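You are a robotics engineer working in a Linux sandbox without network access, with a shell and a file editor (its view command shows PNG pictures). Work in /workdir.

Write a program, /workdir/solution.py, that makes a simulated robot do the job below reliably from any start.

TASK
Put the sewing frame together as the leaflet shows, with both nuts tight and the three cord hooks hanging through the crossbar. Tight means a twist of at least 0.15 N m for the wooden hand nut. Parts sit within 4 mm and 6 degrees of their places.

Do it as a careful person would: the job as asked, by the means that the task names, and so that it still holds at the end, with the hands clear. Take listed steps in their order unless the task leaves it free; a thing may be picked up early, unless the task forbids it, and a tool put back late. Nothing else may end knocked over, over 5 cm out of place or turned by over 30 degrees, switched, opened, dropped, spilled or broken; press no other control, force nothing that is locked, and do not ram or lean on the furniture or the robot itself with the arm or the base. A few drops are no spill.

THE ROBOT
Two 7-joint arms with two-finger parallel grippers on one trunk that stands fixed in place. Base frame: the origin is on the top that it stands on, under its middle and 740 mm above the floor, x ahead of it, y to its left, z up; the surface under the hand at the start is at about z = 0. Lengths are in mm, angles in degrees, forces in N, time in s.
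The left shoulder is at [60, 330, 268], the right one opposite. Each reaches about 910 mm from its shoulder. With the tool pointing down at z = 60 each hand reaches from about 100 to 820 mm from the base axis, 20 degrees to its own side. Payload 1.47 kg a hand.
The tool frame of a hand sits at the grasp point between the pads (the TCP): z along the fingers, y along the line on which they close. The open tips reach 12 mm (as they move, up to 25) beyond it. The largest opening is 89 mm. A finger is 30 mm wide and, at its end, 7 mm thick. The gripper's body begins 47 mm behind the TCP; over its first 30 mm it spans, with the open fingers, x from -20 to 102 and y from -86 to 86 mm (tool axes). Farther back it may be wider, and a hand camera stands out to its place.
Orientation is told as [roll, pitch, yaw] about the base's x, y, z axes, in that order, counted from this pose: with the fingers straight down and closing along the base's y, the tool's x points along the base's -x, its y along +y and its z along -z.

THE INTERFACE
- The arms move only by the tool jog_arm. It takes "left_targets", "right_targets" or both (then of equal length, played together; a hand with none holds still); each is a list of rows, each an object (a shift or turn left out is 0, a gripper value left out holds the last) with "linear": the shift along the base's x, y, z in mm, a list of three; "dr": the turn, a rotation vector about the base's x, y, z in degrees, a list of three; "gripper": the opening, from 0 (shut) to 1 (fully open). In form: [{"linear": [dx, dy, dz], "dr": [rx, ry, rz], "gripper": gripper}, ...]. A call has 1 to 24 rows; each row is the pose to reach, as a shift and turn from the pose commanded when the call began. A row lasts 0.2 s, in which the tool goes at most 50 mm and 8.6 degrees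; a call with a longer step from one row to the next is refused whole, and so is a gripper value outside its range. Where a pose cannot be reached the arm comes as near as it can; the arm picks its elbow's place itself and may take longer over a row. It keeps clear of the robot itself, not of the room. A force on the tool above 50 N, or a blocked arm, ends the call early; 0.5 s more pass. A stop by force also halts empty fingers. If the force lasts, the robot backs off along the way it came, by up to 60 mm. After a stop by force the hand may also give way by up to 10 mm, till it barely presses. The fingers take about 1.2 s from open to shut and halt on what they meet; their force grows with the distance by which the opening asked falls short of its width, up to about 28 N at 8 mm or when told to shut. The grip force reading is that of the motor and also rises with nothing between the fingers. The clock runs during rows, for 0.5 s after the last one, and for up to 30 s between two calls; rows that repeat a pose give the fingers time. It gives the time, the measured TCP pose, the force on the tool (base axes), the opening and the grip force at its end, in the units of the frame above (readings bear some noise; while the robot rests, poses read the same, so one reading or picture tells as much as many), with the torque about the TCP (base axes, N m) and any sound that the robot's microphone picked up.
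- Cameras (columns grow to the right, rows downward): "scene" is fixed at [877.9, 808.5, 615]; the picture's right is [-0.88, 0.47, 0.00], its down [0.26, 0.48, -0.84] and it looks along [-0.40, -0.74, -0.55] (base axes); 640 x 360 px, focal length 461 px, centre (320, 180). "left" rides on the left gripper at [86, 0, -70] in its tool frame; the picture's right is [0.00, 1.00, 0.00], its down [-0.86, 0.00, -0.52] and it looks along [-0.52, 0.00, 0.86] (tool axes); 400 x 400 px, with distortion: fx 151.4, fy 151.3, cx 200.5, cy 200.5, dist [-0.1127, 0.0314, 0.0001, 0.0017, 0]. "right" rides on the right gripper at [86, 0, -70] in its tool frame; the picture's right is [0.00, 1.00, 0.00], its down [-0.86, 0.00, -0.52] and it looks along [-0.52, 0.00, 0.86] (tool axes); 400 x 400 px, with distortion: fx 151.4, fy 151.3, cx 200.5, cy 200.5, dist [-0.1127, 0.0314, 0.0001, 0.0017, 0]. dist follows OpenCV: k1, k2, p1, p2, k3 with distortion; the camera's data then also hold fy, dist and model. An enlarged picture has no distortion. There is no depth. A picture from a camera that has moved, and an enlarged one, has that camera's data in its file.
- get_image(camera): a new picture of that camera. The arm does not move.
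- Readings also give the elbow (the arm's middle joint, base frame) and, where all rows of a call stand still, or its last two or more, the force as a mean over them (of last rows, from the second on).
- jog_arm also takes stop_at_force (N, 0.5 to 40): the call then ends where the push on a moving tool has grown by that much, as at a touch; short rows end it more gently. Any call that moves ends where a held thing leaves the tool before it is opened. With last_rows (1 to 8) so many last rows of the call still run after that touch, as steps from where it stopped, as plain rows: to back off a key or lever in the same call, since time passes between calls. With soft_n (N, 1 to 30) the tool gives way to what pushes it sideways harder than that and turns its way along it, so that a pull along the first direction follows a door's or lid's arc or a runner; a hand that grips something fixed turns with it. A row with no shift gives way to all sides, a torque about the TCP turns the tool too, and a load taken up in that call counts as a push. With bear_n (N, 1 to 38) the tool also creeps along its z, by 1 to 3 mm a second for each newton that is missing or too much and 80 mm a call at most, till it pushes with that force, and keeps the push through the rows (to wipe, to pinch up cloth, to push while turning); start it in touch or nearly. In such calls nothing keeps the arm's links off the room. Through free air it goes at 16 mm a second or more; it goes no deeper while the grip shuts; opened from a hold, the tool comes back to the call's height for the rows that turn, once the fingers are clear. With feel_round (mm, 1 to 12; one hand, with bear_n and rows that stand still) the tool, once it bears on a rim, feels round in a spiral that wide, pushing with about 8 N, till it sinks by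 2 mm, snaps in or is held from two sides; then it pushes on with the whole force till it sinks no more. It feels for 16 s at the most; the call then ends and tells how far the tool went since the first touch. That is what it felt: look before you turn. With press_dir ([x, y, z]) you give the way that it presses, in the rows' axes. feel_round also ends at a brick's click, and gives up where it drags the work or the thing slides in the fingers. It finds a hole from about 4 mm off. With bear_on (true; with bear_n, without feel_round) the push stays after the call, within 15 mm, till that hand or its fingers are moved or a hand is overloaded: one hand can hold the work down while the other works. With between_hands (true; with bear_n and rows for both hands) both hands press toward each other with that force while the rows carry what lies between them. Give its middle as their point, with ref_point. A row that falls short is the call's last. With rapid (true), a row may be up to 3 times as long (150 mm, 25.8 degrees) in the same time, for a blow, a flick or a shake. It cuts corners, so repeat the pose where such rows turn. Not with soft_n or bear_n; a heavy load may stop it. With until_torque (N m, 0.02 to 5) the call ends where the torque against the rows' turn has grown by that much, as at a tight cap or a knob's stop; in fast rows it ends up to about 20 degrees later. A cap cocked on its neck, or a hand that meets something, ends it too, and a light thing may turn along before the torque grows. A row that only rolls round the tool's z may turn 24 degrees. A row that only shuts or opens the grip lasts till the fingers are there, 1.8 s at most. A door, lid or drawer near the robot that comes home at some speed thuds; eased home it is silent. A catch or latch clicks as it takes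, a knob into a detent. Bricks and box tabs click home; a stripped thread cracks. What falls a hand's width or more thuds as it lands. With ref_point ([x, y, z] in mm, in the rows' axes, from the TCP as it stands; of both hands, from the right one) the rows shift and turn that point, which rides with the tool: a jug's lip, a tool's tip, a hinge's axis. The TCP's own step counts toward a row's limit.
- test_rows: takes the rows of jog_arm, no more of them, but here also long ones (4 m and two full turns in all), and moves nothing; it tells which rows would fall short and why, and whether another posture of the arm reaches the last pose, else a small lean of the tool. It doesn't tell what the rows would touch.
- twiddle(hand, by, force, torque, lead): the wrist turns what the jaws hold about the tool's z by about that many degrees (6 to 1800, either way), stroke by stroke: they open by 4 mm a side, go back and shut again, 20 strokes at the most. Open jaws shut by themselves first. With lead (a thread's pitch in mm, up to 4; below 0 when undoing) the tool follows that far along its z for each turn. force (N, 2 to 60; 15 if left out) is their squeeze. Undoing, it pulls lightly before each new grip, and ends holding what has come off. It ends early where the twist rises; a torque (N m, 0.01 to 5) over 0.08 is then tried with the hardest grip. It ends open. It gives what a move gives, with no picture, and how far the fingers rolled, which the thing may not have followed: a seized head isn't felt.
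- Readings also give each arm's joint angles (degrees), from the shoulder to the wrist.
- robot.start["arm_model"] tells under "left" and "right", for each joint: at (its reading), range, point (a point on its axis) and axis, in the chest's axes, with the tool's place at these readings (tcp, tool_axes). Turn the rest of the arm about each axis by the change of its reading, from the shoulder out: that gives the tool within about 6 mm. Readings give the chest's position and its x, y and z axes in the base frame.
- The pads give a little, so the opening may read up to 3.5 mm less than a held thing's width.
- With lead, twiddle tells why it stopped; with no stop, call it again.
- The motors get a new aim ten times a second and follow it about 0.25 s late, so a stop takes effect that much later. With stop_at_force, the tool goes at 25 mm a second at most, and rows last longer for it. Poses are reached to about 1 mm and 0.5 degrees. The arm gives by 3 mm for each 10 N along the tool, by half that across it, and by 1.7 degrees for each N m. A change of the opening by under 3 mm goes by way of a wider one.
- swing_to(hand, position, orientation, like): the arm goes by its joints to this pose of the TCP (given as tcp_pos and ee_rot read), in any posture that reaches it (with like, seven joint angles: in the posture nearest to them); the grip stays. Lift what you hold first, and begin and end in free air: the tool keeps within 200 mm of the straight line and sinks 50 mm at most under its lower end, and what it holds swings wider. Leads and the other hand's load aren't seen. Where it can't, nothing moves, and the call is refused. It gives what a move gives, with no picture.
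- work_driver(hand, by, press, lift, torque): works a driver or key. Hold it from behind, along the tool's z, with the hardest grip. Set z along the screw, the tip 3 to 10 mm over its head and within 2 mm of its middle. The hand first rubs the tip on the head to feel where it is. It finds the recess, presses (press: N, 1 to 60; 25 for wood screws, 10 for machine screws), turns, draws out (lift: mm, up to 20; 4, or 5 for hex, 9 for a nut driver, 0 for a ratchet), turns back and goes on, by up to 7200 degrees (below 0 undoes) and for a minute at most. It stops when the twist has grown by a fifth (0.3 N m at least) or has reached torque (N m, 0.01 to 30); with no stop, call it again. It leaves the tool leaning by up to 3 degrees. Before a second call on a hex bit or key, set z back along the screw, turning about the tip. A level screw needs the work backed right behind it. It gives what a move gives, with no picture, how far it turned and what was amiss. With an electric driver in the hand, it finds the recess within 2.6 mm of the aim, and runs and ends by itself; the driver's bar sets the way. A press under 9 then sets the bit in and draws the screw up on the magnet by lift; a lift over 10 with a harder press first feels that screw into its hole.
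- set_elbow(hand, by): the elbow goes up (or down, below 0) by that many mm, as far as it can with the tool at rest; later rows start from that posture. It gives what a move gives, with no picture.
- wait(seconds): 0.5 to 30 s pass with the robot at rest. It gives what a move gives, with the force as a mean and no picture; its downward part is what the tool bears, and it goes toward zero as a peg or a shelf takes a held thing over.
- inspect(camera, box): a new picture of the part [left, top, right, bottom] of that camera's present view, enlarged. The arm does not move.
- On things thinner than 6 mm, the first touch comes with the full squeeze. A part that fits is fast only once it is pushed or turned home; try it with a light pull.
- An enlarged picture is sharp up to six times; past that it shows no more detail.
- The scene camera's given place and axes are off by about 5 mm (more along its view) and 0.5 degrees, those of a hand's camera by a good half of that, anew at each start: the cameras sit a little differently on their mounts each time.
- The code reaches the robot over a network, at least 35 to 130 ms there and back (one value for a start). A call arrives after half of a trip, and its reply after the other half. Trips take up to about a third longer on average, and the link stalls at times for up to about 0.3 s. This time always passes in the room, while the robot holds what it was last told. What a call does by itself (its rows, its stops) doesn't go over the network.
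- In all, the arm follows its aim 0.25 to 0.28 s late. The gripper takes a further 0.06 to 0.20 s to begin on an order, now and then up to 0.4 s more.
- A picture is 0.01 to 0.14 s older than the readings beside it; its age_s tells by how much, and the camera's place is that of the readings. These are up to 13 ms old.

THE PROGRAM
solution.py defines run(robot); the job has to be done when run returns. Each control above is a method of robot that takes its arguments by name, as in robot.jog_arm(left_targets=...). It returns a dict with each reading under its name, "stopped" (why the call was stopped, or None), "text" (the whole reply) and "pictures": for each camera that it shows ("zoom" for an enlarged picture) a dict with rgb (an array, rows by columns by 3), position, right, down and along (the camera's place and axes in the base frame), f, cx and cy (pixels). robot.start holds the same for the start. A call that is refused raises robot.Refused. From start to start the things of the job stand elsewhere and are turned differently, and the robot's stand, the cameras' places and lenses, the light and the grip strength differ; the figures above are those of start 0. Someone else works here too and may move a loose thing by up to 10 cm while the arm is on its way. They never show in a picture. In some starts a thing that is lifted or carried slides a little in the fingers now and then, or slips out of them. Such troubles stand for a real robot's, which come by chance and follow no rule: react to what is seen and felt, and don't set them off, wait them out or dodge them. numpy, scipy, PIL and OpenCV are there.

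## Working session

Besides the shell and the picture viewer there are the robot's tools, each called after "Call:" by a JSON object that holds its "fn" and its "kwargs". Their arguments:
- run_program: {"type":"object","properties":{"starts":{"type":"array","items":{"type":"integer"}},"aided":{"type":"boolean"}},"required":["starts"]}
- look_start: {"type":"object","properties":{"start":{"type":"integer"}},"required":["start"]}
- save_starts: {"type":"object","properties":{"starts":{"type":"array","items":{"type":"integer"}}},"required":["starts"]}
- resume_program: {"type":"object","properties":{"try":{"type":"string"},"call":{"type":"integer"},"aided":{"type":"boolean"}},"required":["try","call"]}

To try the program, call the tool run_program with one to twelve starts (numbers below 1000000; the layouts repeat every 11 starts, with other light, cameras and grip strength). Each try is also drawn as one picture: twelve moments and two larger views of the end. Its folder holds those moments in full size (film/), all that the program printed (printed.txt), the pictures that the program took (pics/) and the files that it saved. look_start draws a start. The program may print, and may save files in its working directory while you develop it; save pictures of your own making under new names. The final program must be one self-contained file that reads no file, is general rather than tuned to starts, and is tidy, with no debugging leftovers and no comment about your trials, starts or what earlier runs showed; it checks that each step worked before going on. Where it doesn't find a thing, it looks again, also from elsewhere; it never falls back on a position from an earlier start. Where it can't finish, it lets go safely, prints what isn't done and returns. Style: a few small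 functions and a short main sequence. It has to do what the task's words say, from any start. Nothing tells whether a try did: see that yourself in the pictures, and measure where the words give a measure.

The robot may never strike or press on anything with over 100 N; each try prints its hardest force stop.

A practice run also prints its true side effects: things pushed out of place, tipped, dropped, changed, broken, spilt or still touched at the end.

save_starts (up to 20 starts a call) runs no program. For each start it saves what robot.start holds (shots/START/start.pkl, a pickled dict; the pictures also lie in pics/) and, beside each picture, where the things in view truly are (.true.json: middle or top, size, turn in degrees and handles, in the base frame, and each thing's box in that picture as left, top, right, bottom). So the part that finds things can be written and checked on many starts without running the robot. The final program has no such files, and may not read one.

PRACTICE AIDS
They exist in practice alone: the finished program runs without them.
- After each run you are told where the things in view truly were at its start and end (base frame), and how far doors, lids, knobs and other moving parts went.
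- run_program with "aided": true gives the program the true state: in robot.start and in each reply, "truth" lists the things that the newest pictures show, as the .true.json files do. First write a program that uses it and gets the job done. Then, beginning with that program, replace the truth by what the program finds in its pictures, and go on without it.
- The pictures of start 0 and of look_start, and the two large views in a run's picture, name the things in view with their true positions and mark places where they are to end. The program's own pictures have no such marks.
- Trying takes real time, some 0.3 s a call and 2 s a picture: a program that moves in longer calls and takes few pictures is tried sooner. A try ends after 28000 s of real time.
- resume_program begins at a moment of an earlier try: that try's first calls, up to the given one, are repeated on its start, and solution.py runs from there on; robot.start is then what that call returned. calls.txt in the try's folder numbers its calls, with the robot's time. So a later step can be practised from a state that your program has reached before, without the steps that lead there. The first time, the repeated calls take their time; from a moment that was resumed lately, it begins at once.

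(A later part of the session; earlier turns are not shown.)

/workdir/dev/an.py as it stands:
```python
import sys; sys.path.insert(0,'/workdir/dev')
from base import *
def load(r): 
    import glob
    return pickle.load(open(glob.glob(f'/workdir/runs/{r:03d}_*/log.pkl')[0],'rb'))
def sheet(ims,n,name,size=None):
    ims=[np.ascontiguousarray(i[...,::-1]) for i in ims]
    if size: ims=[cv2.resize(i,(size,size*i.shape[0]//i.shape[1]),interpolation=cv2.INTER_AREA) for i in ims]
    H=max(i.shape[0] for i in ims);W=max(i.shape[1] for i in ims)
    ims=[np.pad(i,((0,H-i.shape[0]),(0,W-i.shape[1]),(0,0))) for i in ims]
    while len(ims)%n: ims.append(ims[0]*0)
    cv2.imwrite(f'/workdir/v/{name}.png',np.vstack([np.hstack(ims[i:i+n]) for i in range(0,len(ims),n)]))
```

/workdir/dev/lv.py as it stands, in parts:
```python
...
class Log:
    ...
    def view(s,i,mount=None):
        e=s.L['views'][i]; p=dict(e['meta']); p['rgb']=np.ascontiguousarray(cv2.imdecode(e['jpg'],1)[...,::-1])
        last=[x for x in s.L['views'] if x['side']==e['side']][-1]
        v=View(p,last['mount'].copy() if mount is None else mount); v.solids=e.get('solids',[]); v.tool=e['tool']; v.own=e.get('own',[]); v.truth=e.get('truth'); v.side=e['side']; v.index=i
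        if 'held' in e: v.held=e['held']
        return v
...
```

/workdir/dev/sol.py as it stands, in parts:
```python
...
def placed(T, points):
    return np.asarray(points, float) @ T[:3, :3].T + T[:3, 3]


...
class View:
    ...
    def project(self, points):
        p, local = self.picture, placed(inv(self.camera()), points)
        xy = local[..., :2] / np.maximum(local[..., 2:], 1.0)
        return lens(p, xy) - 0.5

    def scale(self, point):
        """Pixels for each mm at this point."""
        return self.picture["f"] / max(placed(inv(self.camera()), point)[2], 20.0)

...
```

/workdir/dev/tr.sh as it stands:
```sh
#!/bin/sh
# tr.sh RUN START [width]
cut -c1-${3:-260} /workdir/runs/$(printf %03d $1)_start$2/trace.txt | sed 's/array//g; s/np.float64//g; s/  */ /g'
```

Call:
{"fn": "run_program", "kwargs": {"starts": [0,1,2,3,5,6], "aided": true}}

```text
start 0: the program ran to its end; ended at 2104 s after 745 calls; force stops 0; side effects: none; picture: runs/022_start0/film.png
truly, at the start (base frame, mm): upright middle [388.0, -158.0, 121.0], turned 90.0 degrees; upright middle [388.0, -78.0, 121.0], turned 90.0 degrees; collar middle [513.0, -158.0, 18.0], turned 90.0 degrees; collar middle [513.0, -78.0, 18.0], turned 90.0 degrees; crossbar middle [538.0, 127.0, 27.0], turned 90.0 degrees; cord hook middle [353.0, 327.0, 57.0], turned 90.0 degrees; cord hook middle [353.0, 372.0, 57.0], turned 90.0 degrees; cord hook middle [353.0, 417.0, 57.0], turned 90.0 degrees; fence strip middle [538.0, 372.0, 23.0], turned 90.0 degrees; wooden hand nut middle [453.0, 332.0, 20.0], turned 90.0 degrees; wooden hand nut middle [453.0, 412.0, 20.0], turned 90.0 degrees; frame bed middle [398.0, 127.0, 30.0], turned 90.0 degrees; green work board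 middle [448.0, 127.0, 38.0], turned 90.0 degrees; leaflet middle [180.0, 4.0, 133.0], turned 90.0 degrees
truly, at the end (base frame, mm): upright middle [433.0, 15.0, 125.0], turned 90.0 degrees; upright middle [433.0, 239.0, 125.0], turned 90.0 degrees; collar middle [433.0, 14.0, 188.0], turned 88.0 degrees; collar middle [433.0, 239.0, 188.0], turned 91.0 degrees; crossbar middle [434.0, 126.0, 201.0], turned 90.0 degrees; cord hook middle [213.0, 346.0, 7.0], turned -86.0 degrees; cord hook middle [473.0, 195.0, 21.0], turned 8.0 degrees; cord hook middle [470.0, 290.0, 19.0], turned 62.0 degrees; fence strip middle [433.0, 127.0, 50.0], turned 90.0 degrees; wooden hand nut middle [433.0, 15.0, 216.0], turned 139.0 degrees; wooden hand nut middle [433.0, 239.0, 216.0], turned 78.0 degrees; frame bed middle [398.0, 127.0, 30.0], turned 90.0 degrees; green work board middle [448.0, 127.0, 38.0], turned 90.0 degrees
Trying again: the cord hook slipped out of the fingers.
Trying again: the cord hook is nowhere to be seen.
Trying again: the cord hook is nowhere to be seen.
Trying again: the cord hook slipped out of the fingers.
Trying again: the cord hook could not be gripped.
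Trying again: the cord hook could not be gripped.
Trying again: the cord hook slipped out of the fingers.
Trying again: the cord hook could not be gripped.
Trying again: the cord hook could not be gripped.
end 2103.6

start 1: the program ran to its end; ended at 1394 s after 551 calls; force stops 0; side effects: none; picture: runs/022_start1/film.png
truly, at the start (base frame, mm): upright middle [388.0, -358.0, 121.0], turned 90.0 degrees; upright middle [388.0, -278.0, 121.0], turned 90.0 degrees; collar middle [513.0, -358.0, 18.0], turned 90.0 degrees; collar middle [513.0, -278.0, 18.0], turned 90.0 degrees; crossbar middle [538.0, -73.0, 27.0], turned 90.0 degrees; cord hook middle [353.0, 127.0, 57.0], turned 90.0 degrees; cord hook middle [353.0, 172.0, 57.0], turned 90.0 degrees; cord hook middle [353.0, 217.0, 57.0], turned 90.0 degrees; fence strip middle [538.0, 172.0, 23.0], turned 90.0 degrees; wooden hand nut middle [453.0, 132.0, 20.0], turned 90.0 degrees; wooden hand nut middle [453.0, 212.0, 20.0], turned 90.0 degrees; frame bed middle [398.0, -73.0, 30.0], turned 90.0 degrees; green work board middle [448.0, -73.0, 38.0], turned 90.0 degrees; leaflet middle [171.0, 26.0, 133.0], turned 90.0 degrees
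truly, at the end (base frame, mm): upright middle [433.0, -185.0, 125.0], turned 89.0 degrees; upright middle [433.0, 39.0, 125.0], turned 89.0 degrees; collar middle [433.0, -185.0, 188.0], turned 87.0 degrees; collar middle [433.0, 38.0, 188.0], turned 89.0 degrees; crossbar middle [433.0, -73.0, 201.0], turned 90.0 degrees; cord hook middle [571.0, -155.0, 19.0], turned -159.0 degrees; cord hook middle [443.0, 84.0, 19.0], turned 99.0 degrees; cord hook middle [433.0, -25.0, 189.0], turned 87.0 degrees; fence strip middle [433.0, -73.0, 50.0], turned 90.0 degrees; wooden hand nut middle [433.0, -185.0, 216.0], turned 137.0 degrees; wooden hand nut middle [433.0, 39.0, 216.0], turned 77.0 degrees; blue paste cloth middle [267.0, 570.0, 27.0]; rag tray middle [163.0, 582.0, 7.0], turned 90.0 degrees
Trying again: the cord hook slipped out of the fingers.
Trying again: the cord hook could not be gripped.
Trying again: the cord hook could not be gripped.
Trying again: the cord hook slipped out of the fingers.
Trying again: the cord hook could not be gripped.
Trying again: the cord hook could not be gripped.
Trying again: the cord hook slipped out of the fingers.
end 1393.8

start 2: the program ran to its end; ended at 1673 s after 723 calls; force stops 0; side effects: none; picture: runs/022_start2/film.png
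truly, at the start (base frame, mm): upright middle [388.0, -258.0, 121.0], turned 90.0 degrees; upright middle [388.0, -178.0, 121.0], turned 90.0 degrees; collar middle [513.0, -258.0, 18.0], turned 90.0 degrees; collar middle [513.0, -178.0, 18.0], turned 90.0 degrees; crossbar middle [538.0, 27.0, 27.0], turned 90.0 degrees; cord hook middle [353.0, 227.0, 57.0], turned 90.0 degrees; cord hook middle [353.0, 272.0, 57.0], turned 90.0 degrees; cord hook middle [353.0, 317.0, 57.0], turned 90.0 degrees; fence strip middle [538.0, 272.0, 23.0], turned 90.0 degrees; wooden hand nut middle [453.0, 232.0, 20.0], turned 90.0 degrees; wooden hand nut middle [453.0, 312.0, 20.0], turned 90.0 degrees; frame bed middle [398.0, 27.0, 30.0], turned 90.0 degrees; leaflet middle [171.0, 10.0, 133.0], turned 87.0 degrees; green work board middle [448.0, 27.0, 38.0], turned 90.0 degrees
truly, at the end (base frame, mm): upright middle [433.0, -85.0, 125.0], turned 89.0 degrees; upright middle [433.0, 139.0, 125.0], turned 88.0 degrees; collar middle [433.0, -84.0, 188.0], turned 88.0 degrees; collar middle [434.0, 139.0, 188.0], turned 90.0 degrees; crossbar middle [433.0, 26.0, 201.0], turned 90.0 degrees; cord hook middle [434.0, -24.0, 189.0], turned 92.0 degrees; cord hook middle [432.0, 29.0, 189.0], turned 97.0 degrees; cord hook middle [434.0, 77.0, 189.0], turned 88.0 degrees; fence strip middle [434.0, 26.0, 55.0], turned 90.0 degrees; wooden hand nut middle [433.0, -85.0, 216.0], turned 137.0 degrees; wooden hand nut middle [433.0, 139.0, 216.0], turned 75.0 degrees
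Trying again: the fence strip slipped out of the fingers.
Trying again: the fence strip does not go into its place.
Trying again: the right hand did not get there: stopped in row 11 (right hand): the arm was blocked (upper arm on something outside); the commanded pose is now the measured one.
Trying again: the cord hook slipped out of the fingers.
Trying again: the cord hook slipped out of the fingers.
Trying again: the cord hook slipped out of the fingers.
Trying again: the cord hook slipped out of the fingers.
end 1672.7

start 3: the program ran to its end; ended at 1211 s after 481 calls; force stops 0; side effects: none; picture: runs/022_start3/film.png
truly, at the start (base frame, mm): upright middle [388.0, -258.0, 121.0], turned 90.0 degrees; upright middle [388.0, -178.0, 121.0], turned 90.0 degrees; collar middle [513.0, -258.0, 18.0], turned 90.0 degrees; collar middle [513.0, -178.0, 18.0], turned 90.0 degrees; crossbar middle [538.0, 27.0, 27.0], turned 90.0 degrees; cord hook middle [353.0, 227.0, 57.0], turned 90.0 degrees; cord hook middle [353.0, 272.0, 57.0], turned 90.0 degrees; cord hook middle [353.0, 317.0, 57.0], turned 90.0 degrees; fence strip middle [538.0, 272.0, 23.0], turned 90.0 degrees; wooden hand nut middle [453.0, 232.0, 20.0], turned 90.0 degrees; wooden hand nut middle [453.0, 312.0, 20.0], turned 90.0 degrees; frame bed middle [398.0, 27.0, 30.0], turned 90.0 degrees; leaflet middle [175.0, 22.0, 133.0], turned 90.0 degrees; green work board middle [448.0, 27.0, 38.0], turned 90.0 degrees
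truly, at the end (base frame, mm): upright middle [521.0, -63.0, 49.0], turned 96.0 degrees; upright middle [496.0, 160.0, 52.0], turned 96.0 degrees; collar middle [461.0, -70.0, 69.0], turned 96.0 degrees; collar middle [436.0, 152.0, 72.0], turned 95.0 degrees; crossbar middle [437.0, 39.0, 75.0], turned 96.0 degrees; cord hook middle [452.0, -7.0, 71.0], turned 133.0 degrees; cord hook middle [550.0, 24.0, 21.0], turned -100.0 degrees; cord hook middle [433.0, 218.0, 21.0], turned 38.0 degrees; fence strip middle [434.0, 27.0, 50.0], turned 90.0 degrees; wooden hand nut middle [436.0, -73.0, 78.0], turned 114.0 degrees; wooden hand nut middle [411.0, 149.0, 81.0], turned 92.0 degrees; blue paste cloth middle [268.0, 670.0, 27.0]
Trying again: the cord hook slipped out of the fingers.
Trying again: the cord hook slipped out of the fingers.
Trying again: the crossbar cannot be made out.
Trying again: the crossbar cannot be made out.
Trying again: the cord hook slipped out of the fingers.
Trying again: the cord hook slipped out of the fingers.
Trying again: the cord hook slipped out of the fingers.
end 1211.0

start 5: the program ran to its end; ended at 1753 s after 653 calls; force stops 0; side effects: none; picture: runs/022_start5/film.png
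truly, at the start (base frame, mm): upright middle [388.0, -358.0, 121.0], turned 90.0 degrees; upright middle [388.0, -278.0, 121.0], turned 90.0 degrees; collar middle [513.0, -358.0, 18.0], turned 90.0 degrees; collar middle [513.0, -278.0, 18.0], turned 90.0 degrees; crossbar middle [538.0, -73.0, 27.0], turned 90.0 degrees; cord hook middle [353.0, 127.0, 57.0], turned 90.0 degrees; cord hook middle [353.0, 172.0, 57.0], turned 90.0 degrees; cord hook middle [353.0, 217.0, 57.0], turned 90.0 degrees; fence strip middle [538.0, 172.0, 23.0], turned 90.0 degrees; wooden hand nut middle [453.0, 132.0, 20.0], turned 90.0 degrees; wooden hand nut middle [453.0, 212.0, 20.0], turned 90.0 degrees; leaflet middle [185.0, 45.0, 133.0], turned 90.0 degrees; frame bed middle [398.0, -73.0, 30.0], turned 90.0 degrees; green work board middle [448.0, -73.0, 38.0], turned 90.0 degrees
truly, at the end (base frame, mm): upright middle [433.0, -185.0, 125.0], turned 90.0 degrees; upright middle [433.0, 39.0, 125.0], turned 89.0 degrees; collar middle [434.0, -184.0, 188.0], turned 88.0 degrees; collar middle [433.0, 39.0, 188.0], turned 88.0 degrees; crossbar middle [433.0, -73.0, 201.0], turned 90.0 degrees; cord hook middle [398.0, -113.0, 55.0], turned 168.0 degrees; cord hook middle [432.0, -75.0, 189.0], turned 87.0 degrees; cord hook middle [404.0, 94.0, 19.0], turned 24.0 degrees; fence strip middle [433.0, -73.0, 50.0], turned 90.0 degrees; wooden hand nut middle [433.0, -185.0, 216.0], turned 135.0 degrees; wooden hand nut middle [433.0, 39.0, 216.0], turned 77.0 degrees; blue paste cloth middle [267.0, 570.0, 27.0]; rag tray middle [163.0, 582.0, 7.0], turned 90.0 degrees
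Trying again: the cord hook slipped out of the fingers.
Trying again: the cord hook could not be gripped.
Trying again: the cord hook could not be gripped.
Trying again: the cord hook slipped out of the fingers.
Trying again: the cord hook slipped out of the fingers.
Trying again: the cord hook could not be gripped.
Trying again: the cord hook could not be gripped.
end 1753.4

start 6: the program ran to its end; ended at 1804 s after 776 calls; force stops 0; side effects: none; picture: runs/022_start6/film.png
truly, at the start (base frame, mm): upright middle [388.0, -258.0, 121.0], turned 90.0 degrees; upright middle [388.0, -178.0, 121.0], turned 90.0 degrees; collar middle [513.0, -258.0, 18.0], turned 90.0 degrees; collar middle [513.0, -178.0, 18.0], turned 90.0 degrees; crossbar middle [538.0, 27.0, 27.0], turned 90.0 degrees; cord hook middle [353.0, 227.0, 57.0], turned 90.0 degrees; cord hook middle [353.0, 272.0, 57.0], turned 90.0 degrees; cord hook middle [353.0, 317.0, 57.0], turned 90.0 degrees; fence strip middle [538.0, 272.0, 23.0], turned 90.0 degrees; wooden hand nut middle [453.0, 232.0, 20.0], turned 90.0 degrees; wooden hand nut middle [453.0, 312.0, 20.0], turned 90.0 degrees; frame bed middle [398.0, 27.0, 30.0], turned 90.0 degrees; green work board middle [448.0, 27.0, 38.0], turned 90.0 degrees; leaflet middle [168.0, 15.0, 133.0], turned 93.0 degrees
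truly, at the end (base frame, mm): upright middle [443.0, -63.0, 125.0], turned 95.0 degrees; upright middle [422.0, 160.0, 125.0], turned 95.0 degrees; collar middle [444.0, -63.0, 188.0], turned 95.0 degrees; collar middle [422.0, 160.0, 188.0], turned 88.0 degrees; crossbar middle [432.0, 48.0, 201.0], turned 96.0 degrees; cord hook middle [508.0, 122.0, 21.0], turned 22.0 degrees; cord hook middle [431.0, 18.0, 213.0], turned 65.0 degrees; cord hook middle [477.0, 179.0, 21.0], turned 140.0 degrees; fence strip middle [432.0, 48.0, 50.0], turned 95.0 degrees; wooden hand nut middle [443.0, -63.0, 216.0], turned 144.0 degrees; wooden hand nut middle [422.0, 160.0, 216.0], turned 84.0 degrees; blue paste cloth middle [268.0, 670.0, 27.0]
Trying again: the upright slipped out of the fingers.
Trying again: the upright does not sit in its place.
Trying again: the crossbar slipped out of the fingers.
Trying again: the cord hook slipped out of the fingers.
Trying again: the cord hook could not be gripped.
Trying again: the cord hook could not be gripped.
Trying again: the cord hook slipped out of the fingers.
Trying again: the cord hook does not sit in its place.
Trying again: the crossbar cannot be made out.
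Trying again: the cord hook slipped out of the fingers.
Trying again: the crossbar cannot be made out.
Trying again: the crossbar cannot be made out.
end 1804.3
```

```bash
cd /workdir/dev; sh tr.sh 22 2 230 | sed -n '/==== fence/,/==== collar/p' | head -70
```

```text
 100.2 c46 v28 ==== fence strip 0
 104.4 c48 v29 sight l fence strip 15 [537.3 271.3 12. ] 0.1
 107.5 c50 v30 sight l fence strip 10 [537.5 271.5 12. ] 0.1
 113.0 c53 v30 . jog l [] [499.5, 207.3, 120.5] F [-0.8, -1.8, 0.7] stopped in row 8 (left hand): the held thing left the tool; the commanded pose is now the measured one 
 114.5 c54 v30 TROUBLE the fence strip slipped out of the fingers
 115.5 c55 v30 ==== fence strip 0
 115.5 c55 v30 SEARCH fence strip [498.7 207.4 84.7] rpy[-0.1 -0. -0.3]
 135.3 c63 v34 PIN True fence strip L [527.9 273. 12. ] rpy[ 0. 0. -0.3] -> L [528. 273.3 12. ] rpy[ 0. 0. -0.3] TRUE-est [1. 0.7 0.1] yaw 0.0 tilt 90
 147.3 c65 v35 sight l fence strip 15 [528.5 272.8 12. ] -0.2
 150.5 c67 v36 sight l fence strip 10 [528.4 268. 12. ] -0.2
 153.3 c69 v37 sight l fence strip 15 [528.4 273.1 12. ] -0.3
 156.1 c71 v38 sight l fence strip 10 [528.3 266.9 12. ] -0.2
 158.8 c73 v39 sight l fence strip 15 [528.3 273.4 12. ] -0.3
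 161.6 c75 v40 sight l fence strip 10 [528.3 273.6 12. ] -0.2
 167.2 c79 v40 CLOSE True left fence strip w 22.2 F [-0.1, 0.5, 0.2] [-0.4 -0.3 -0.6 0. -0.1 0.1]
 178.0 c85 v42 MEET left 180 refined by [-0.8 -0.5 -0.2 0.2 0.2 1.1] TRUE-est [ 1.2 -2.6 -2.6] yaw -92.0 tilt 135
 185.6 c89 v42 CLOSE True right fence strip w 12.2 F [0.2, -0.3, 0.4] [ 0.5 -0.5 -0.6 -0.1 0.2 -0.4]
 198.3 c94 v43 sight r frame bed 8 [397.7 26. 12. ] -0.1
 202.5 c95 v43 . jog r [4] [383.6, 53.6, 83.1] F [0.3, -1.1, 1.3] 
 204.5 c96 v43 felt 0.0
 206.7 c98 v44 sight r frame bed 8 [397.1 26.4 12. ] -0.2
 206.7 c99 v45 grasp fence strip 0.79 moved [0.4 0.5 0. 0. 0. 0.4] w 11.8 yaw -0.3 TRUE-est [0.7 1.8 0.7] yaw 0.0 tilt 180
 215.4 c104 v45 . jog r [4] [433.7, 52.3, 83.0] F [-0.3, 0.0, 0.9] 
 215.4 c104 v45 lowered False 8.8 [1. 0.2] from [ 0.2 -0.4]
 223.2 c111 v45 . jog r [4] [433.2, 53.0, 82.9] F [-0.1, 0.8, 0.7] 
 223.2 c111 v45 lowered False 8.5 [0.5 1. ] from [-0.2 1. ]
 230.3 c117 v45 . jog r [4] [431.6, 52.9, 83.0] F [-0.1, -0.7, 0.0] 
 230.3 c117 v45 lowered False 8.9 [-1.1 0.8] from [-1.2 0.3]
 235.3 c121 v45 . jog r [4] [435.1, 52.3, 83.1] F [0.2, -0.9, 1.3] 
 235.3 c121 v45 lowered False 9.1 [2.2 0.2] from [1.5 0.3]
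 239.8 c124 v45 . jog r [4] [432.5, 53.0, 83.1] F [-0.2, 0.3, 0.7] 
 239.8 c124 v45 lowered False 8.9 [-0.4 0.9] from [-0.4 0.7]
 246.9 c130 v45 . jog r [4] [434.1, 51.7, 83.1] F [0.1, -0.3, 0.2] 
 246.9 c130 v45 lowered False 9.1 [ 1.2 -0.4] from [ 0.8 -0.7]
 253.8 c136 v45 . jog r [4] [431.3, 50.7, 82.9] F [-0.1, -0.2, 0.9] 
 253.8 c136 v45 lowered False 8.7 [-1.6 -1.4] from [-1.1 -0.9]
 261.7 c143 v45 . jog r [4] [433.3, 52.1, 81.9] F [-0.7, -0.7, -0.7] 
 261.7 c143 v45 lowered False 7.7 [0.4 0. ] from [0.4 1.5]
 265.6 c146 v45 . jog r [4] [435.8, 54.1, 82.9] F [0.2, 0.4, 0.0] 
 265.6 c146 v45 lowered False 8.7 [2.9 2. ] from [2.2 1.3]
 269.7 c149 v45 . jog r [4] [433.2, 54.5, 83.0] F [0.3, 0.5, 0.1] 
 269.7 c149 v45 lowered False 8.8 [0.3 2.4] from [-0.2 2.1]
 277.8 c156 v45 . jog r [4] [432.2, 53.6, 83.0] F [0.1, -0.4, 0.5] 
 277.8 c156 v45 lowered False 8.8 [-0.7 1.5] from [-1.1 0.9]
 284.8 c162 v45 . jog r [4] [431.2, 51.5, 82.8] F [0.5, 0.2, 0.2] 
 284.8 c162 v45 lowered False 8.6 [-1.7 -0.6] from [-1.7 -0.9]
 289.1 c165 v45 . jog r [4] [432.3, 50.9, 83.1] F [0.0, 0.1, 0.5] 
 289.1 c165 v45 lowered False 8.9 [-0.6 -1.2] from [-0.3 -2.3]
 297.1 c172 v45 . jog r [4] [434.8, 51.3, 83.0] F [1.0, 0.6, 0.4] 
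 297.1 c172 v45 lowered False 8.8 [ 1.9 -0.8] from [ 1.6 -0.8]
 298.2 c173 v45 TROUBLE the fence strip does not go into its place
 299.4 c174 v45 PUTBACK
 302.8 c175 v45 . jog r [] [495.3, 222.5, 132.7] F [-0.6, -0.5, -0.8] stopped in row 11 (right hand): the arm was blocked (upper arm on something outside); the commanded pose is now the measured one {'the right upper arm leant 
 302.8 c175 v45 TROUBLE the right hand did not get there: stopped in row 11 (right hand): the arm was blocked (upper arm on something outside); the commanded pose is now the measured one
 304.0 c176 v45 . jog r [] [495.2, 222.6, 163.9] F [0.4, 0.4, -0.2] None {'hardest press of base, trunk or arm so far': '34 N', 'stops so far': 1}
 304.0 c176 v45 ==== fence strip 0
 306.9 c177 v45 . jog r [] [381.8, 51.8, 123.7] F [-0.2, -1.2, 0.8] None {'hardest press of base, trunk or arm so far': '34 N', 'stops so far': 1}
 306.9 c178 v46 sight r frame bed 8 [397.5 26.1 12. ] -0.1
 311.1 c179 v46 . jog r [4] [383.1, 51.3, 83.0] F [-0.4, 0.7, 1.0] {'hardest press of base, trunk or arm so far': '34 N', 'stops so far': 1}
 313.0 c180 v46 . jog r [15] [383.4, 52.3, 103.0] F [-0.2, -0.1, -0.4] None {'hardest press of base, trunk or arm so far': '34 N', 'stops so far': 1}
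 313.0 c180 v46 felt 0.0
 315.2 c181 v46 . jog r [] [496.3, 51.4, 109.0] F [0.7, -0.8, -0.1] None {'hardest press of base, trunk or arm so far': '34 N', 'stops so far': 1}
 315.2 c182 v47 sight r frame bed 8 [397.4 26.5 12. ] -0.2
 315.2 c183 v48 grasp fence strip 0.79 moved [-0.1 0. 0. 0. -0.2 0. ] w 11.8 yaw -0.2 TRUE-est [0.3 1.3 0.9] yaw 0.0 tilt 180
 318.2 c184 v48 . jog r [] [432.7, 52.5, 100.8] F [0.5, 0.0, -0.2] None {'hardest press of base, trunk or arm so far': '34 N', 'stops so far': 1}
 320.1 c185 v48 . jog r [5] [431.7, 51.6, 87.7] F [-0.4, -0.8, -0.9] None {'hardest press of base, trunk or arm so far': '34 N', 'stops so far': 1}
 321.1 c186 v48 . jog r [] [433.1, 52.4, 88.1] F [-0.2, -0.4, 0.1] None {'hardest press of base, trunk or arm so far': '34 N', 'stops so far': 1}
 323.0 c187 v48 . jog r [4] [433.6, 52.2, 83.4] F [0.5, 0.1, 0.6] {'hardest press of base, trunk or arm so far': '34 N', 'stops so far': 1}
 323.0 c187 v48 lowered False 8.9 [ 0.6 -0. ] from [0.1 0.2]
 324.1 c188 v48 . jog r [15] [434.0, 52.8, 87.6] F [-0.4, 0.2, -0.6] None {'hardest press of base, trunk or arm so far': '34 N', 'stops so far': 1}
```

```bash
cd /workdir/dev; sh tr.sh 22 3 230 | sed -n '/==== cord/,$p' | head -50
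```

```text
 769.2 c307 v77 ==== cord hook -50.0
 774.0 c309 v78 sight l cord hook 15 [353.5 227.8 27. ] 0.3
 776.3 c311 v79 sight l cord hook 10 [353.3 227.9 27. ] 0.3
 792.8 c320 v79 . jog l [] [377.1, 186.4, 337.8] F [0.6, 0.3, 0.3] INJECTED: left the tool 
 794.5 c321 v79 TROUBLE the cord hook slipped out of the fingers
 795.7 c322 v79 ==== cord hook -50.0
 795.7 c322 v79 SEARCH cord hook [378. 187.8 261.9] rpy[ 0.1 -0.2 0.3]
 829.1 c330 v83 PIN True cord hook [354.6 227.3 27. ] rpy[0. 0. 0.] -> [355. 227.5 27. ] rpy[0. 0. 0.] TRUE-est [-1. -0.5 -0.5] yaw 2.0 tilt 0
 836.6 c332 v84 sight l cord hook 15 [354.5 227.5 27. ] -0.0
 839.0 c334 v85 sight l cord hook 10 [354.4 227.8 27. ] -0.0
 852.4 c340 v86 sight l crossbar 8 [433.5 26.4 194.5] 0.5
 852.4 c341 v87 grasp cord hook 0.71 moved [ 0.7 -0.1 0. 0. 0.2 -0. ] w 19.3 yaw 0.6 TRUE-est [-0.4 -1.4 -0.9] yaw 2.0 tilt 0
 867.8 c347 v87 . jog l [5] [433.8, -25.9, 237.8] F [0.5, -0.4, 0.2] 
 869.1 c348 v87 . jog l [8] [433.9, -26.0, 237.8] F [0.6, 0.5, 1.1] 
 870.9 c349 v87 . jog l [11] [433.9, -25.8, 237.8] F [-0.7, -0.6, 1.1] 
 870.9 c349 v87 lowered True 1.7 [ 0.2 -1.4] from [-0.4 0. ]
 873.4 c352 v88 seat cord hook -0.0 [ 0.5 -0.4 -0. 0.1 -0.1 -0. ] TRUE-est [-0.4 -0.9 -1. ] yaw 1.0 tilt 0
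 873.4 c352 v88 ==== cord hook 0
 877.7 c354 v89 sight l cord hook 15 [353.3 273. 27. ] 0.3
 879.6 c356 v90 sight l cord hook 10 [353.2 272.5 27. ] 0.3
 896.1 c363 v90 . jog l [] [497.8, 28.3, 314.2] F [0.2, 1.2, 0.3] INJECTED: left the tool 
 897.8 c364 v90 TROUBLE the cord hook slipped out of the fingers
 899.0 c365 v90 ==== cord hook 0
 899.0 c365 v90 SEARCH cord hook [498.1 28. 239.4] rpy[-0.2 0. 0.8]
 931.9 c373 v94 PIN True cord hook L [524.5 25.7 12. ] rpy[ 0. 0. -80.5] -> L [524.1 25.5 12. ] rpy[ 0. 0. -80.5] TRUE-est [-1.2 -0.5 0.2] yaw 8.0 tilt 81
 945.7 c375 v95 sight l cord hook 15 [523.9 25.4 12. ] -80.6
 949.0 c377 v96 sight l cord hook 10 [524.1 25.1 12. ] -80.5
 959.7 c380 v96 CLOSE True left cord hook w 4.5 F [1.2, 0.9, 1.8] [ 0.5 0.7 -0.6 -0.1 -0.1 -0.1]
 964.7 c381 v96 . jog l [] [449.8, -1.4, 379.2] F [0.1, -0.2, -0.8] None {'heard': 'thud, thud'}
 971.4 c386 v98 MEET left 90 refined by [ 0.2 1.1 -1. 0.1 -0.4 -0.3] TRUE-est [-0.5 -0.3 -0.5] yaw -96.0 tilt 45
 978.3 c389 v98 CLOSE True right cord hook w 19.4 F [-0.3, 0.6, 0.0] [-0.2 -0.2 -0.6 0.1 -0.2 0. ]
 990.8 c394 v99 MISS r crossbar 8 [433.5 26.4 194.5] 0.5
 994.1 c396 v100 sight r frame bed 15 [398.4 27.1 12. ] 0.1
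 997.5 c398 v101 MISS r crossbar 8 [432. 25.9 194.5] -0.1
1000.7 c400 v102 sight r frame bed 15 [398.5 27.2 12. ] 0.1
1004.0 c402 v103 MISS r crossbar 8 [432. 26. 194.5] -0.1
1007.3 c404 v104 sight r frame bed 15 [398.6 27.2 12. ] 0.1
1007.3 c404 v104 TROUBLE the crossbar cannot be made out
1009.8 c405 v104 ==== cord hook 0
1011.9 c407 v105 MISS r crossbar 8 [432.2 26.1 194.5] -0.1
1015.2 c409 v106 sight r frame bed 15 [398.7 27. 12. ] 0.1
1018.6 c411 v107 MISS r crossbar 8 [432.2 25.9 194.5] -0.1
1022.0 c413 v108 sight r frame bed 15 [398.6 27. 12. ] 0.1
1025.4 c415 v109 MISS r crossbar 8 [432.2 25.8 194.5] -0.1
1028.8 c417 v110 sight r frame bed 15 [398.6 27.1 12. ] 0.1
1028.8 c417 v110 TROUBLE the crossbar cannot be made out
1028.8 c417 v110 LABFAIL
1028.8 c417 v110 PUTBACK
1034.5 c418 v110 . jog r [] [523.8, 25.5, 153.6] F [0.5, -0.5, -0.9] stopped in row 17 (right hand): the held thing left the tool; the commanded pose is now the measured one {'heard': 'thud'}
1036.1 c419 v110 TROUBLE the cord hook slipped out of the fingers
```

View /workdir/runs/022_start3/film.png

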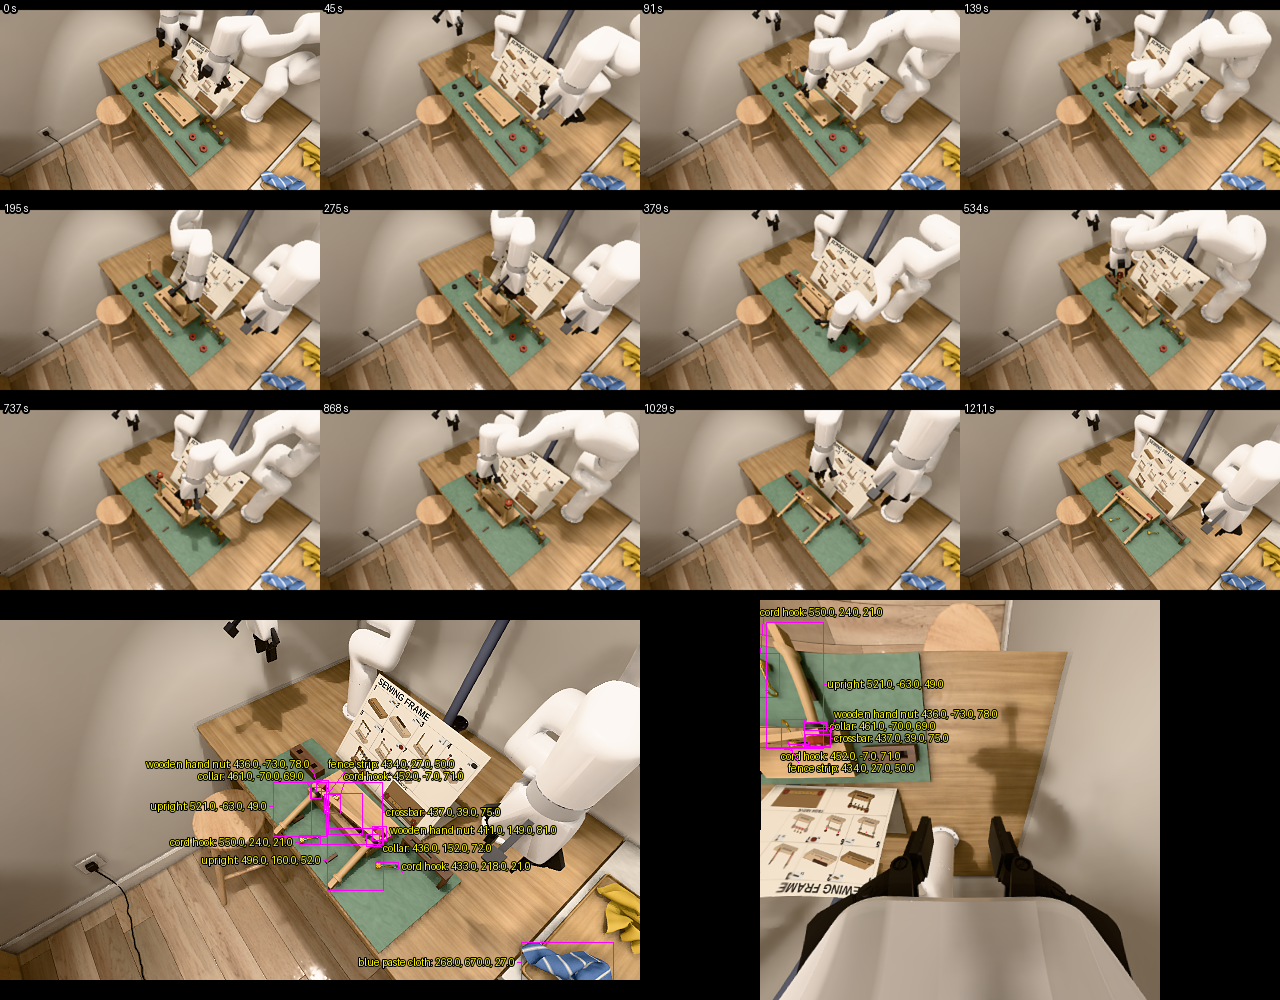

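```bash
cd /workdir/dev; sh tr.sh 22 2 400 | grep -A1 "upper arm leant" | head -3; sh tr.sh 22 2 230 | sed -n '/==== fence/,/==== collar/p' | tail -n +70 | grep -v "jog r \[[0-9]*\] .*None" | cut -c1-170 | head -50;  python lv.py 22 2 41 42 44 45 48
```

```text
 302.8 c175 v45 . jog r [] [495.3, 222.5, 132.7] F [-0.6, -0.5, -0.8] stopped in row 11 (right hand): the arm was blocked (upper arm on something outside); the commanded pose is now the measured one {'the right upper arm leant on something, up to 39 N': '', 'hardest press of base, trunk or arm so far': '34 N', 'stops so far': 1}
 302.8 c175 v45 TROUBLE the right hand did not get there: stopped in row 11 (right hand): the arm was blocked (upper arm on something outside); the commanded pose is now the measured one
 327.2 c190 v48 . jog r [4] [433.2, 52.0, 82.4] F [0.0, -0.6, 0.4] {'hardest press of base, trunk or arm so far': '34 N', 'stops so far': 1}
 327.2 c190 v48 lowered False 7.7 [0.1 0.1] from [-0.1 -0.3]
 335.5 c197 v48 . jog r [4] [431.1, 51.7, 82.9] F [0.1, -0.4, 0.8] {'hardest press of base, trunk or arm so far': '34 N', 'stops so far': 1}
 335.5 c197 v48 lowered False 8.4 [-1.9 -0.5] from [-1.1 -0.7]
 343.5 c204 v48 . jog r [4] [435.3, 52.2, 83.0] F [-0.5, 0.2, 0.0] {'hardest press of base, trunk or arm so far': '34 N', 'stops so far': 1}
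 343.5 c204 v48 lowered False 8.5 [ 2.3 -0. ] from [ 2.2 -0.1]
 347.7 c207 v48 . jog r [4] [432.3, 53.8, 83.0] F [-0.6, 0.5, 0.5] {'hardest press of base, trunk or arm so far': '34 N', 'stops so far': 1}
 347.7 c207 v48 lowered False 8.5 [-0.7 1.6] from [-1. 1.2]
 355.9 c214 v48 . jog r [4] [433.5, 52.0, 83.1] F [0.0, -0.4, 0.8] {'hardest press of base, trunk or arm so far': '34 N', 'stops so far': 1}
 355.9 c214 v48 lowered False 8.6 [ 0.5 -0.2] from [ 0.3 -0.6]
 361.0 c218 v48 . jog r [4] [432.7, 51.3, 83.1] F [-0.1, -0.1, 2.1] {'hardest press of base, trunk or arm so far': '34 N', 'stops so far': 1}
 361.0 c218 v48 lowered False 8.6 [-0.3 -0.9] from [-0.8 -1. ]
 365.4 c221 v48 . jog r [4] [434.3, 54.1, 83.1] F [0.3, 0.1, 0.4] {'hardest press of base, trunk or arm so far': '34 N', 'stops so far': 1}
 365.4 c221 v48 lowered False 8.6 [1.3 1.9] from [0.2 1. ]
 369.8 c224 v48 . jog r [4] [435.1, 53.5, 83.1] F [-0.1, -0.1, -0.1] {'hardest press of base, trunk or arm so far': '34 N', 'stops so far': 1}
 369.8 c224 v48 lowered False 8.6 [2.1 1.3] from [1.8 1.1]
 375.9 c229 v48 . jog r [4] [433.2, 54.4, 82.6] F [-0.1, -0.2, 0.9] {'hardest press of base, trunk or arm so far': '34 N', 'stops so far': 1}
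 375.9 c229 v48 lowered False 7.7 [0.2 2.3] from [-0.4 2.3]
 380.1 c232 v48 . jog r [4] [431.4, 53.8, 83.0] F [0.7, 0.4, 1.5] {'hardest press of base, trunk or arm so far': '34 N', 'stops so far': 1}
 380.1 c232 v48 lowered False 8.5 [-1.6 1.6] from [-1.7 0.8]
 384.4 c235 v48 . jog r [4] [431.1, 51.4, 83.1] F [-0.9, 0.9, 1.3] {'hardest press of base, trunk or arm so far': '34 N', 'stops so far': 1}
 384.4 c235 v48 lowered False 8.6 [-1.9 -0.8] from [-2. -1.6]
 391.2 c240 v48 . jog r [5] [433.2, 50.5, 76.7] F [0.8, -0.2, -0.2] {'hardest press of base, trunk or arm so far': '34 N', 'stops so far': 1}
 392.4 c241 v48 . jog r [8] [433.3, 50.2, 76.7] F [0.0, 0.5, 1.6] {'hardest press of base, trunk or arm so far': '34 N', 'stops so far': 1}
 393.7 c242 v48 . jog r [11] [433.4, 50.3, 76.7] F [-0.2, -0.9, 1.9] {'hardest press of base, trunk or arm so far': '34 N', 'stops so far': 1}
 393.7 c242 v48 lowered True 2.7 [ 0.4 -2.1] from [ 0.1 -2.3]
 396.1 c245 v49 seat fence strip 0.0 [0.8 0.6 0. 0. 0.1 0.2] TRUE-est [-0.3 -1. 5. ] yaw 0.0 tilt 177
 396.1 c245 v49 ==== upright 112.0
 400.4 c247 v50 sight r upright 15 [ 387.4 -178.7 16. ] -0.0
 402.3 c249 v51 sight r upright 10 [ 387.3 -178.8 16. ] -0.0
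 416.1 c256 v52 sight r frame bed 8 [397.3 25.7 12. ] -0.1
 420.3 c257 v52 . jog r [4] [384.3, 117.7, 238.4] F [0.3, -0.2, 0.0] {'hardest press of base, trunk or arm so far': '34 N', 'stops so far': 1}
 422.1 c258 v52 felt 0.0
 424.2 c260 v53 sight r frame bed 8 [397.1 26.3 12. ] -0.1
 424.2 c262 v55 grasp upright 0.66 moved [ 0. 0.1 -0. -0. 0.5 -0. ] w 11.6 yaw -0.1 TRUE-est [1.4 1.3 0.2] yaw 0.0 tilt 0
 437.1 c270 v55 . jog r [4] [436.1, 140.1, 236.5] F [-0.5, 0.4, 0.2] {'hardest press of base, trunk or arm so far': '34 N', 'stops so far': 1}
 440.3 c271 v55 . jog r [5] [435.8, 139.9, 210.9] F [0.2, 0.4, -2.5] {'hardest press of base, trunk or arm so far': '34 N', 'stops so far': 1}
 440.3 c271 v55 lowered True 0.6 [0.3 0.3] from [ 0.5 -0. ]
 442.6 c274 v56 seat upright 0.0 [ 0.2 0.1 0. 0. -0. -0. ] TRUE-est [ 0.5 0.7 -0. ] yaw 0.0 tilt 0
 442.6 c274 v56 ==== upright -112.0
 447.4 c276 v57 sight r upright 15 [ 387.3 -258.8 16. ] -0.0
 449.7 c278 v58 sight r upright 10 [ 387.5 -258.8 16. ] -0.0
 463.0 c285 v59 sight r frame bed 8 [397.5 25.8 12. ] -0.1
 467.3 c286 v59 . jog r [4] [383.0, -61.9, 238.4] F [0.2, 0.1, 0.8] {'hardest press of base, trunk or arm so far': '34 N', 'stops so far': 1}
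 469.2 c287 v59 felt 0.0
 471.4 c289 v60 sight r frame bed 8 [397.8 26. 12. ] -0.1
 471.4 c291 v62 grasp upright 0.65 moved [ 0. 0.2 -0. -0.1 0.4 -0. ] w 11.5 yaw -0.0 TRUE-est [1.4 1.2 0. ] yaw 0.0 tilt 1
 484.8 c298 v62 . jog r [5] [436.6, -83.5, 214.1] F [-0.7, -0.1, 0.3] {'hardest press of base, trunk or arm so far': '34 N', 'stops so far': 1}
 486.3 c299 v62 . jog r [8] [436.6, -83.1, 212.1] F [-0.8, -0.2, -0.7] {'hardest press of base, trunk or arm so far': '34 N', 'stops so far': 1}
 487.8 c300 v62 . jog r [11] [436.1, -83.0, 210.8] F [-1.6, -0.5, -0.8] {'hardest press of base, trunk or arm so far': '34 N', 'stops so far': 1}
```

View /workdir/v/a.png

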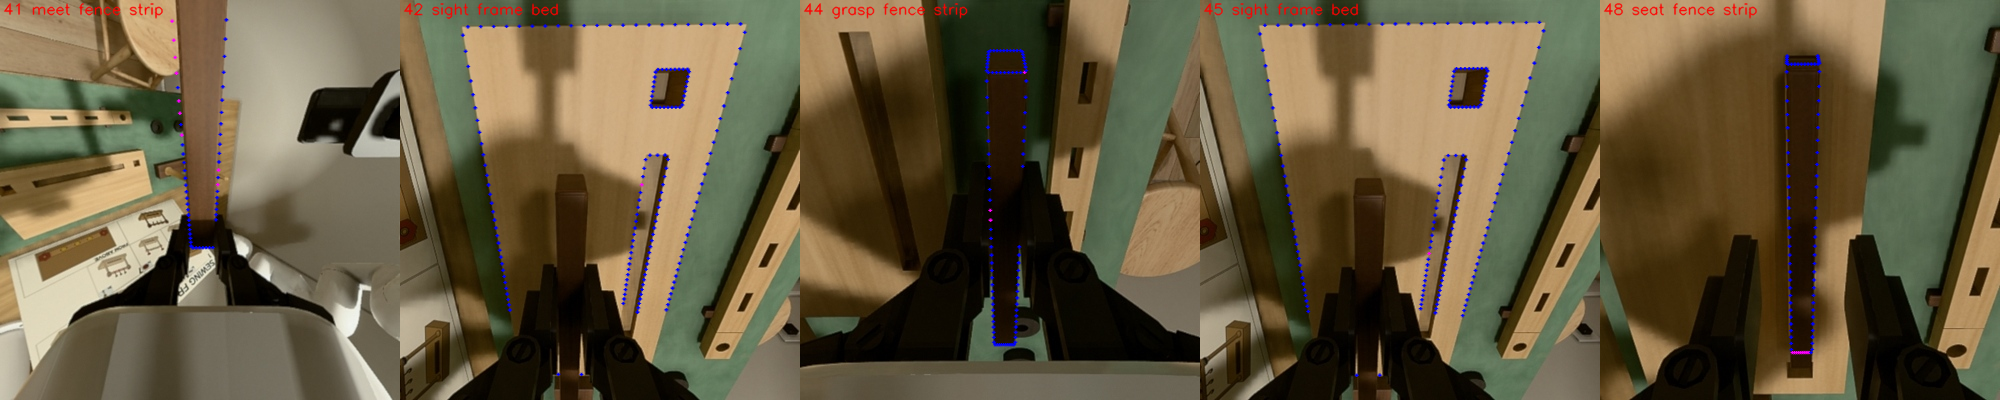

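```bash
cd /workdir/dev; cat > t22.py <<'E'
from lv import *
L=Log(22,2)
ims=[]
def crop(i,kindname,pt,r=18):
    v=L.view(i)
    T=[T for t,k,T,vs in L.fits if i in vs][0]
    uv=v.project(placed(T,pt)); s=v.scale(placed(T,pt))
    im=cv2.getRectSubPix(v.picture['rgb'],(int(2*r*s),int(2*r*s)),tuple(map(float,uv)))
    im=cv2.resize(im,(400,400),interpolation=cv2.INTER_CUBIC).astype(float); im=(255*(im/255)**.55).astype(np.uint8)
    cv2.putText(im,f'{i} {s:.1f}px/mm',(3,14),0,.5,(255,0,0),1); ims.append(im)
for i in (28,29):
    for y in (-79,79): crop(i,'',(0,y,11))
for i in (31,32,33,39):
    for y in (-79,79): crop(i,'',(0,y,6))
for y in (-79,79): crop(44,'',(0,y,11))
crop(48,'',(0,79,11))
sheet(ims,5,'a',400)
print([(t,k,vs) for t,k,T,vs in L.fits][18:36], L.view(44).rgb.shape)
E
python t22.py
```

```text
[('pin', 'L0', [31, 32, 33]), ('sight', 'L0', [34]), ('sight', 'L0', [35]), ('sight', 'L0', [36]), ('sight', 'L0', [37]), ('sight', 'L0', [38]), ('sight', 'L0', [39]), ('meet', 'fence strip', [40, 41]), ('sight', 'frame bed', [42]), ('sight', 'frame bed', [43]), ('grasp', 'fence strip', [44]), ('sight', 'frame bed', [45]), ('sight', 'frame bed', [46]), ('grasp', 'fence strip', [47]), ('seat', 'fence strip', [48]), ('sight', 'upright', [49]), ('sight', 'upright', [50]), ('sight', 'frame bed', [51])] (400, 400, 3)
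```

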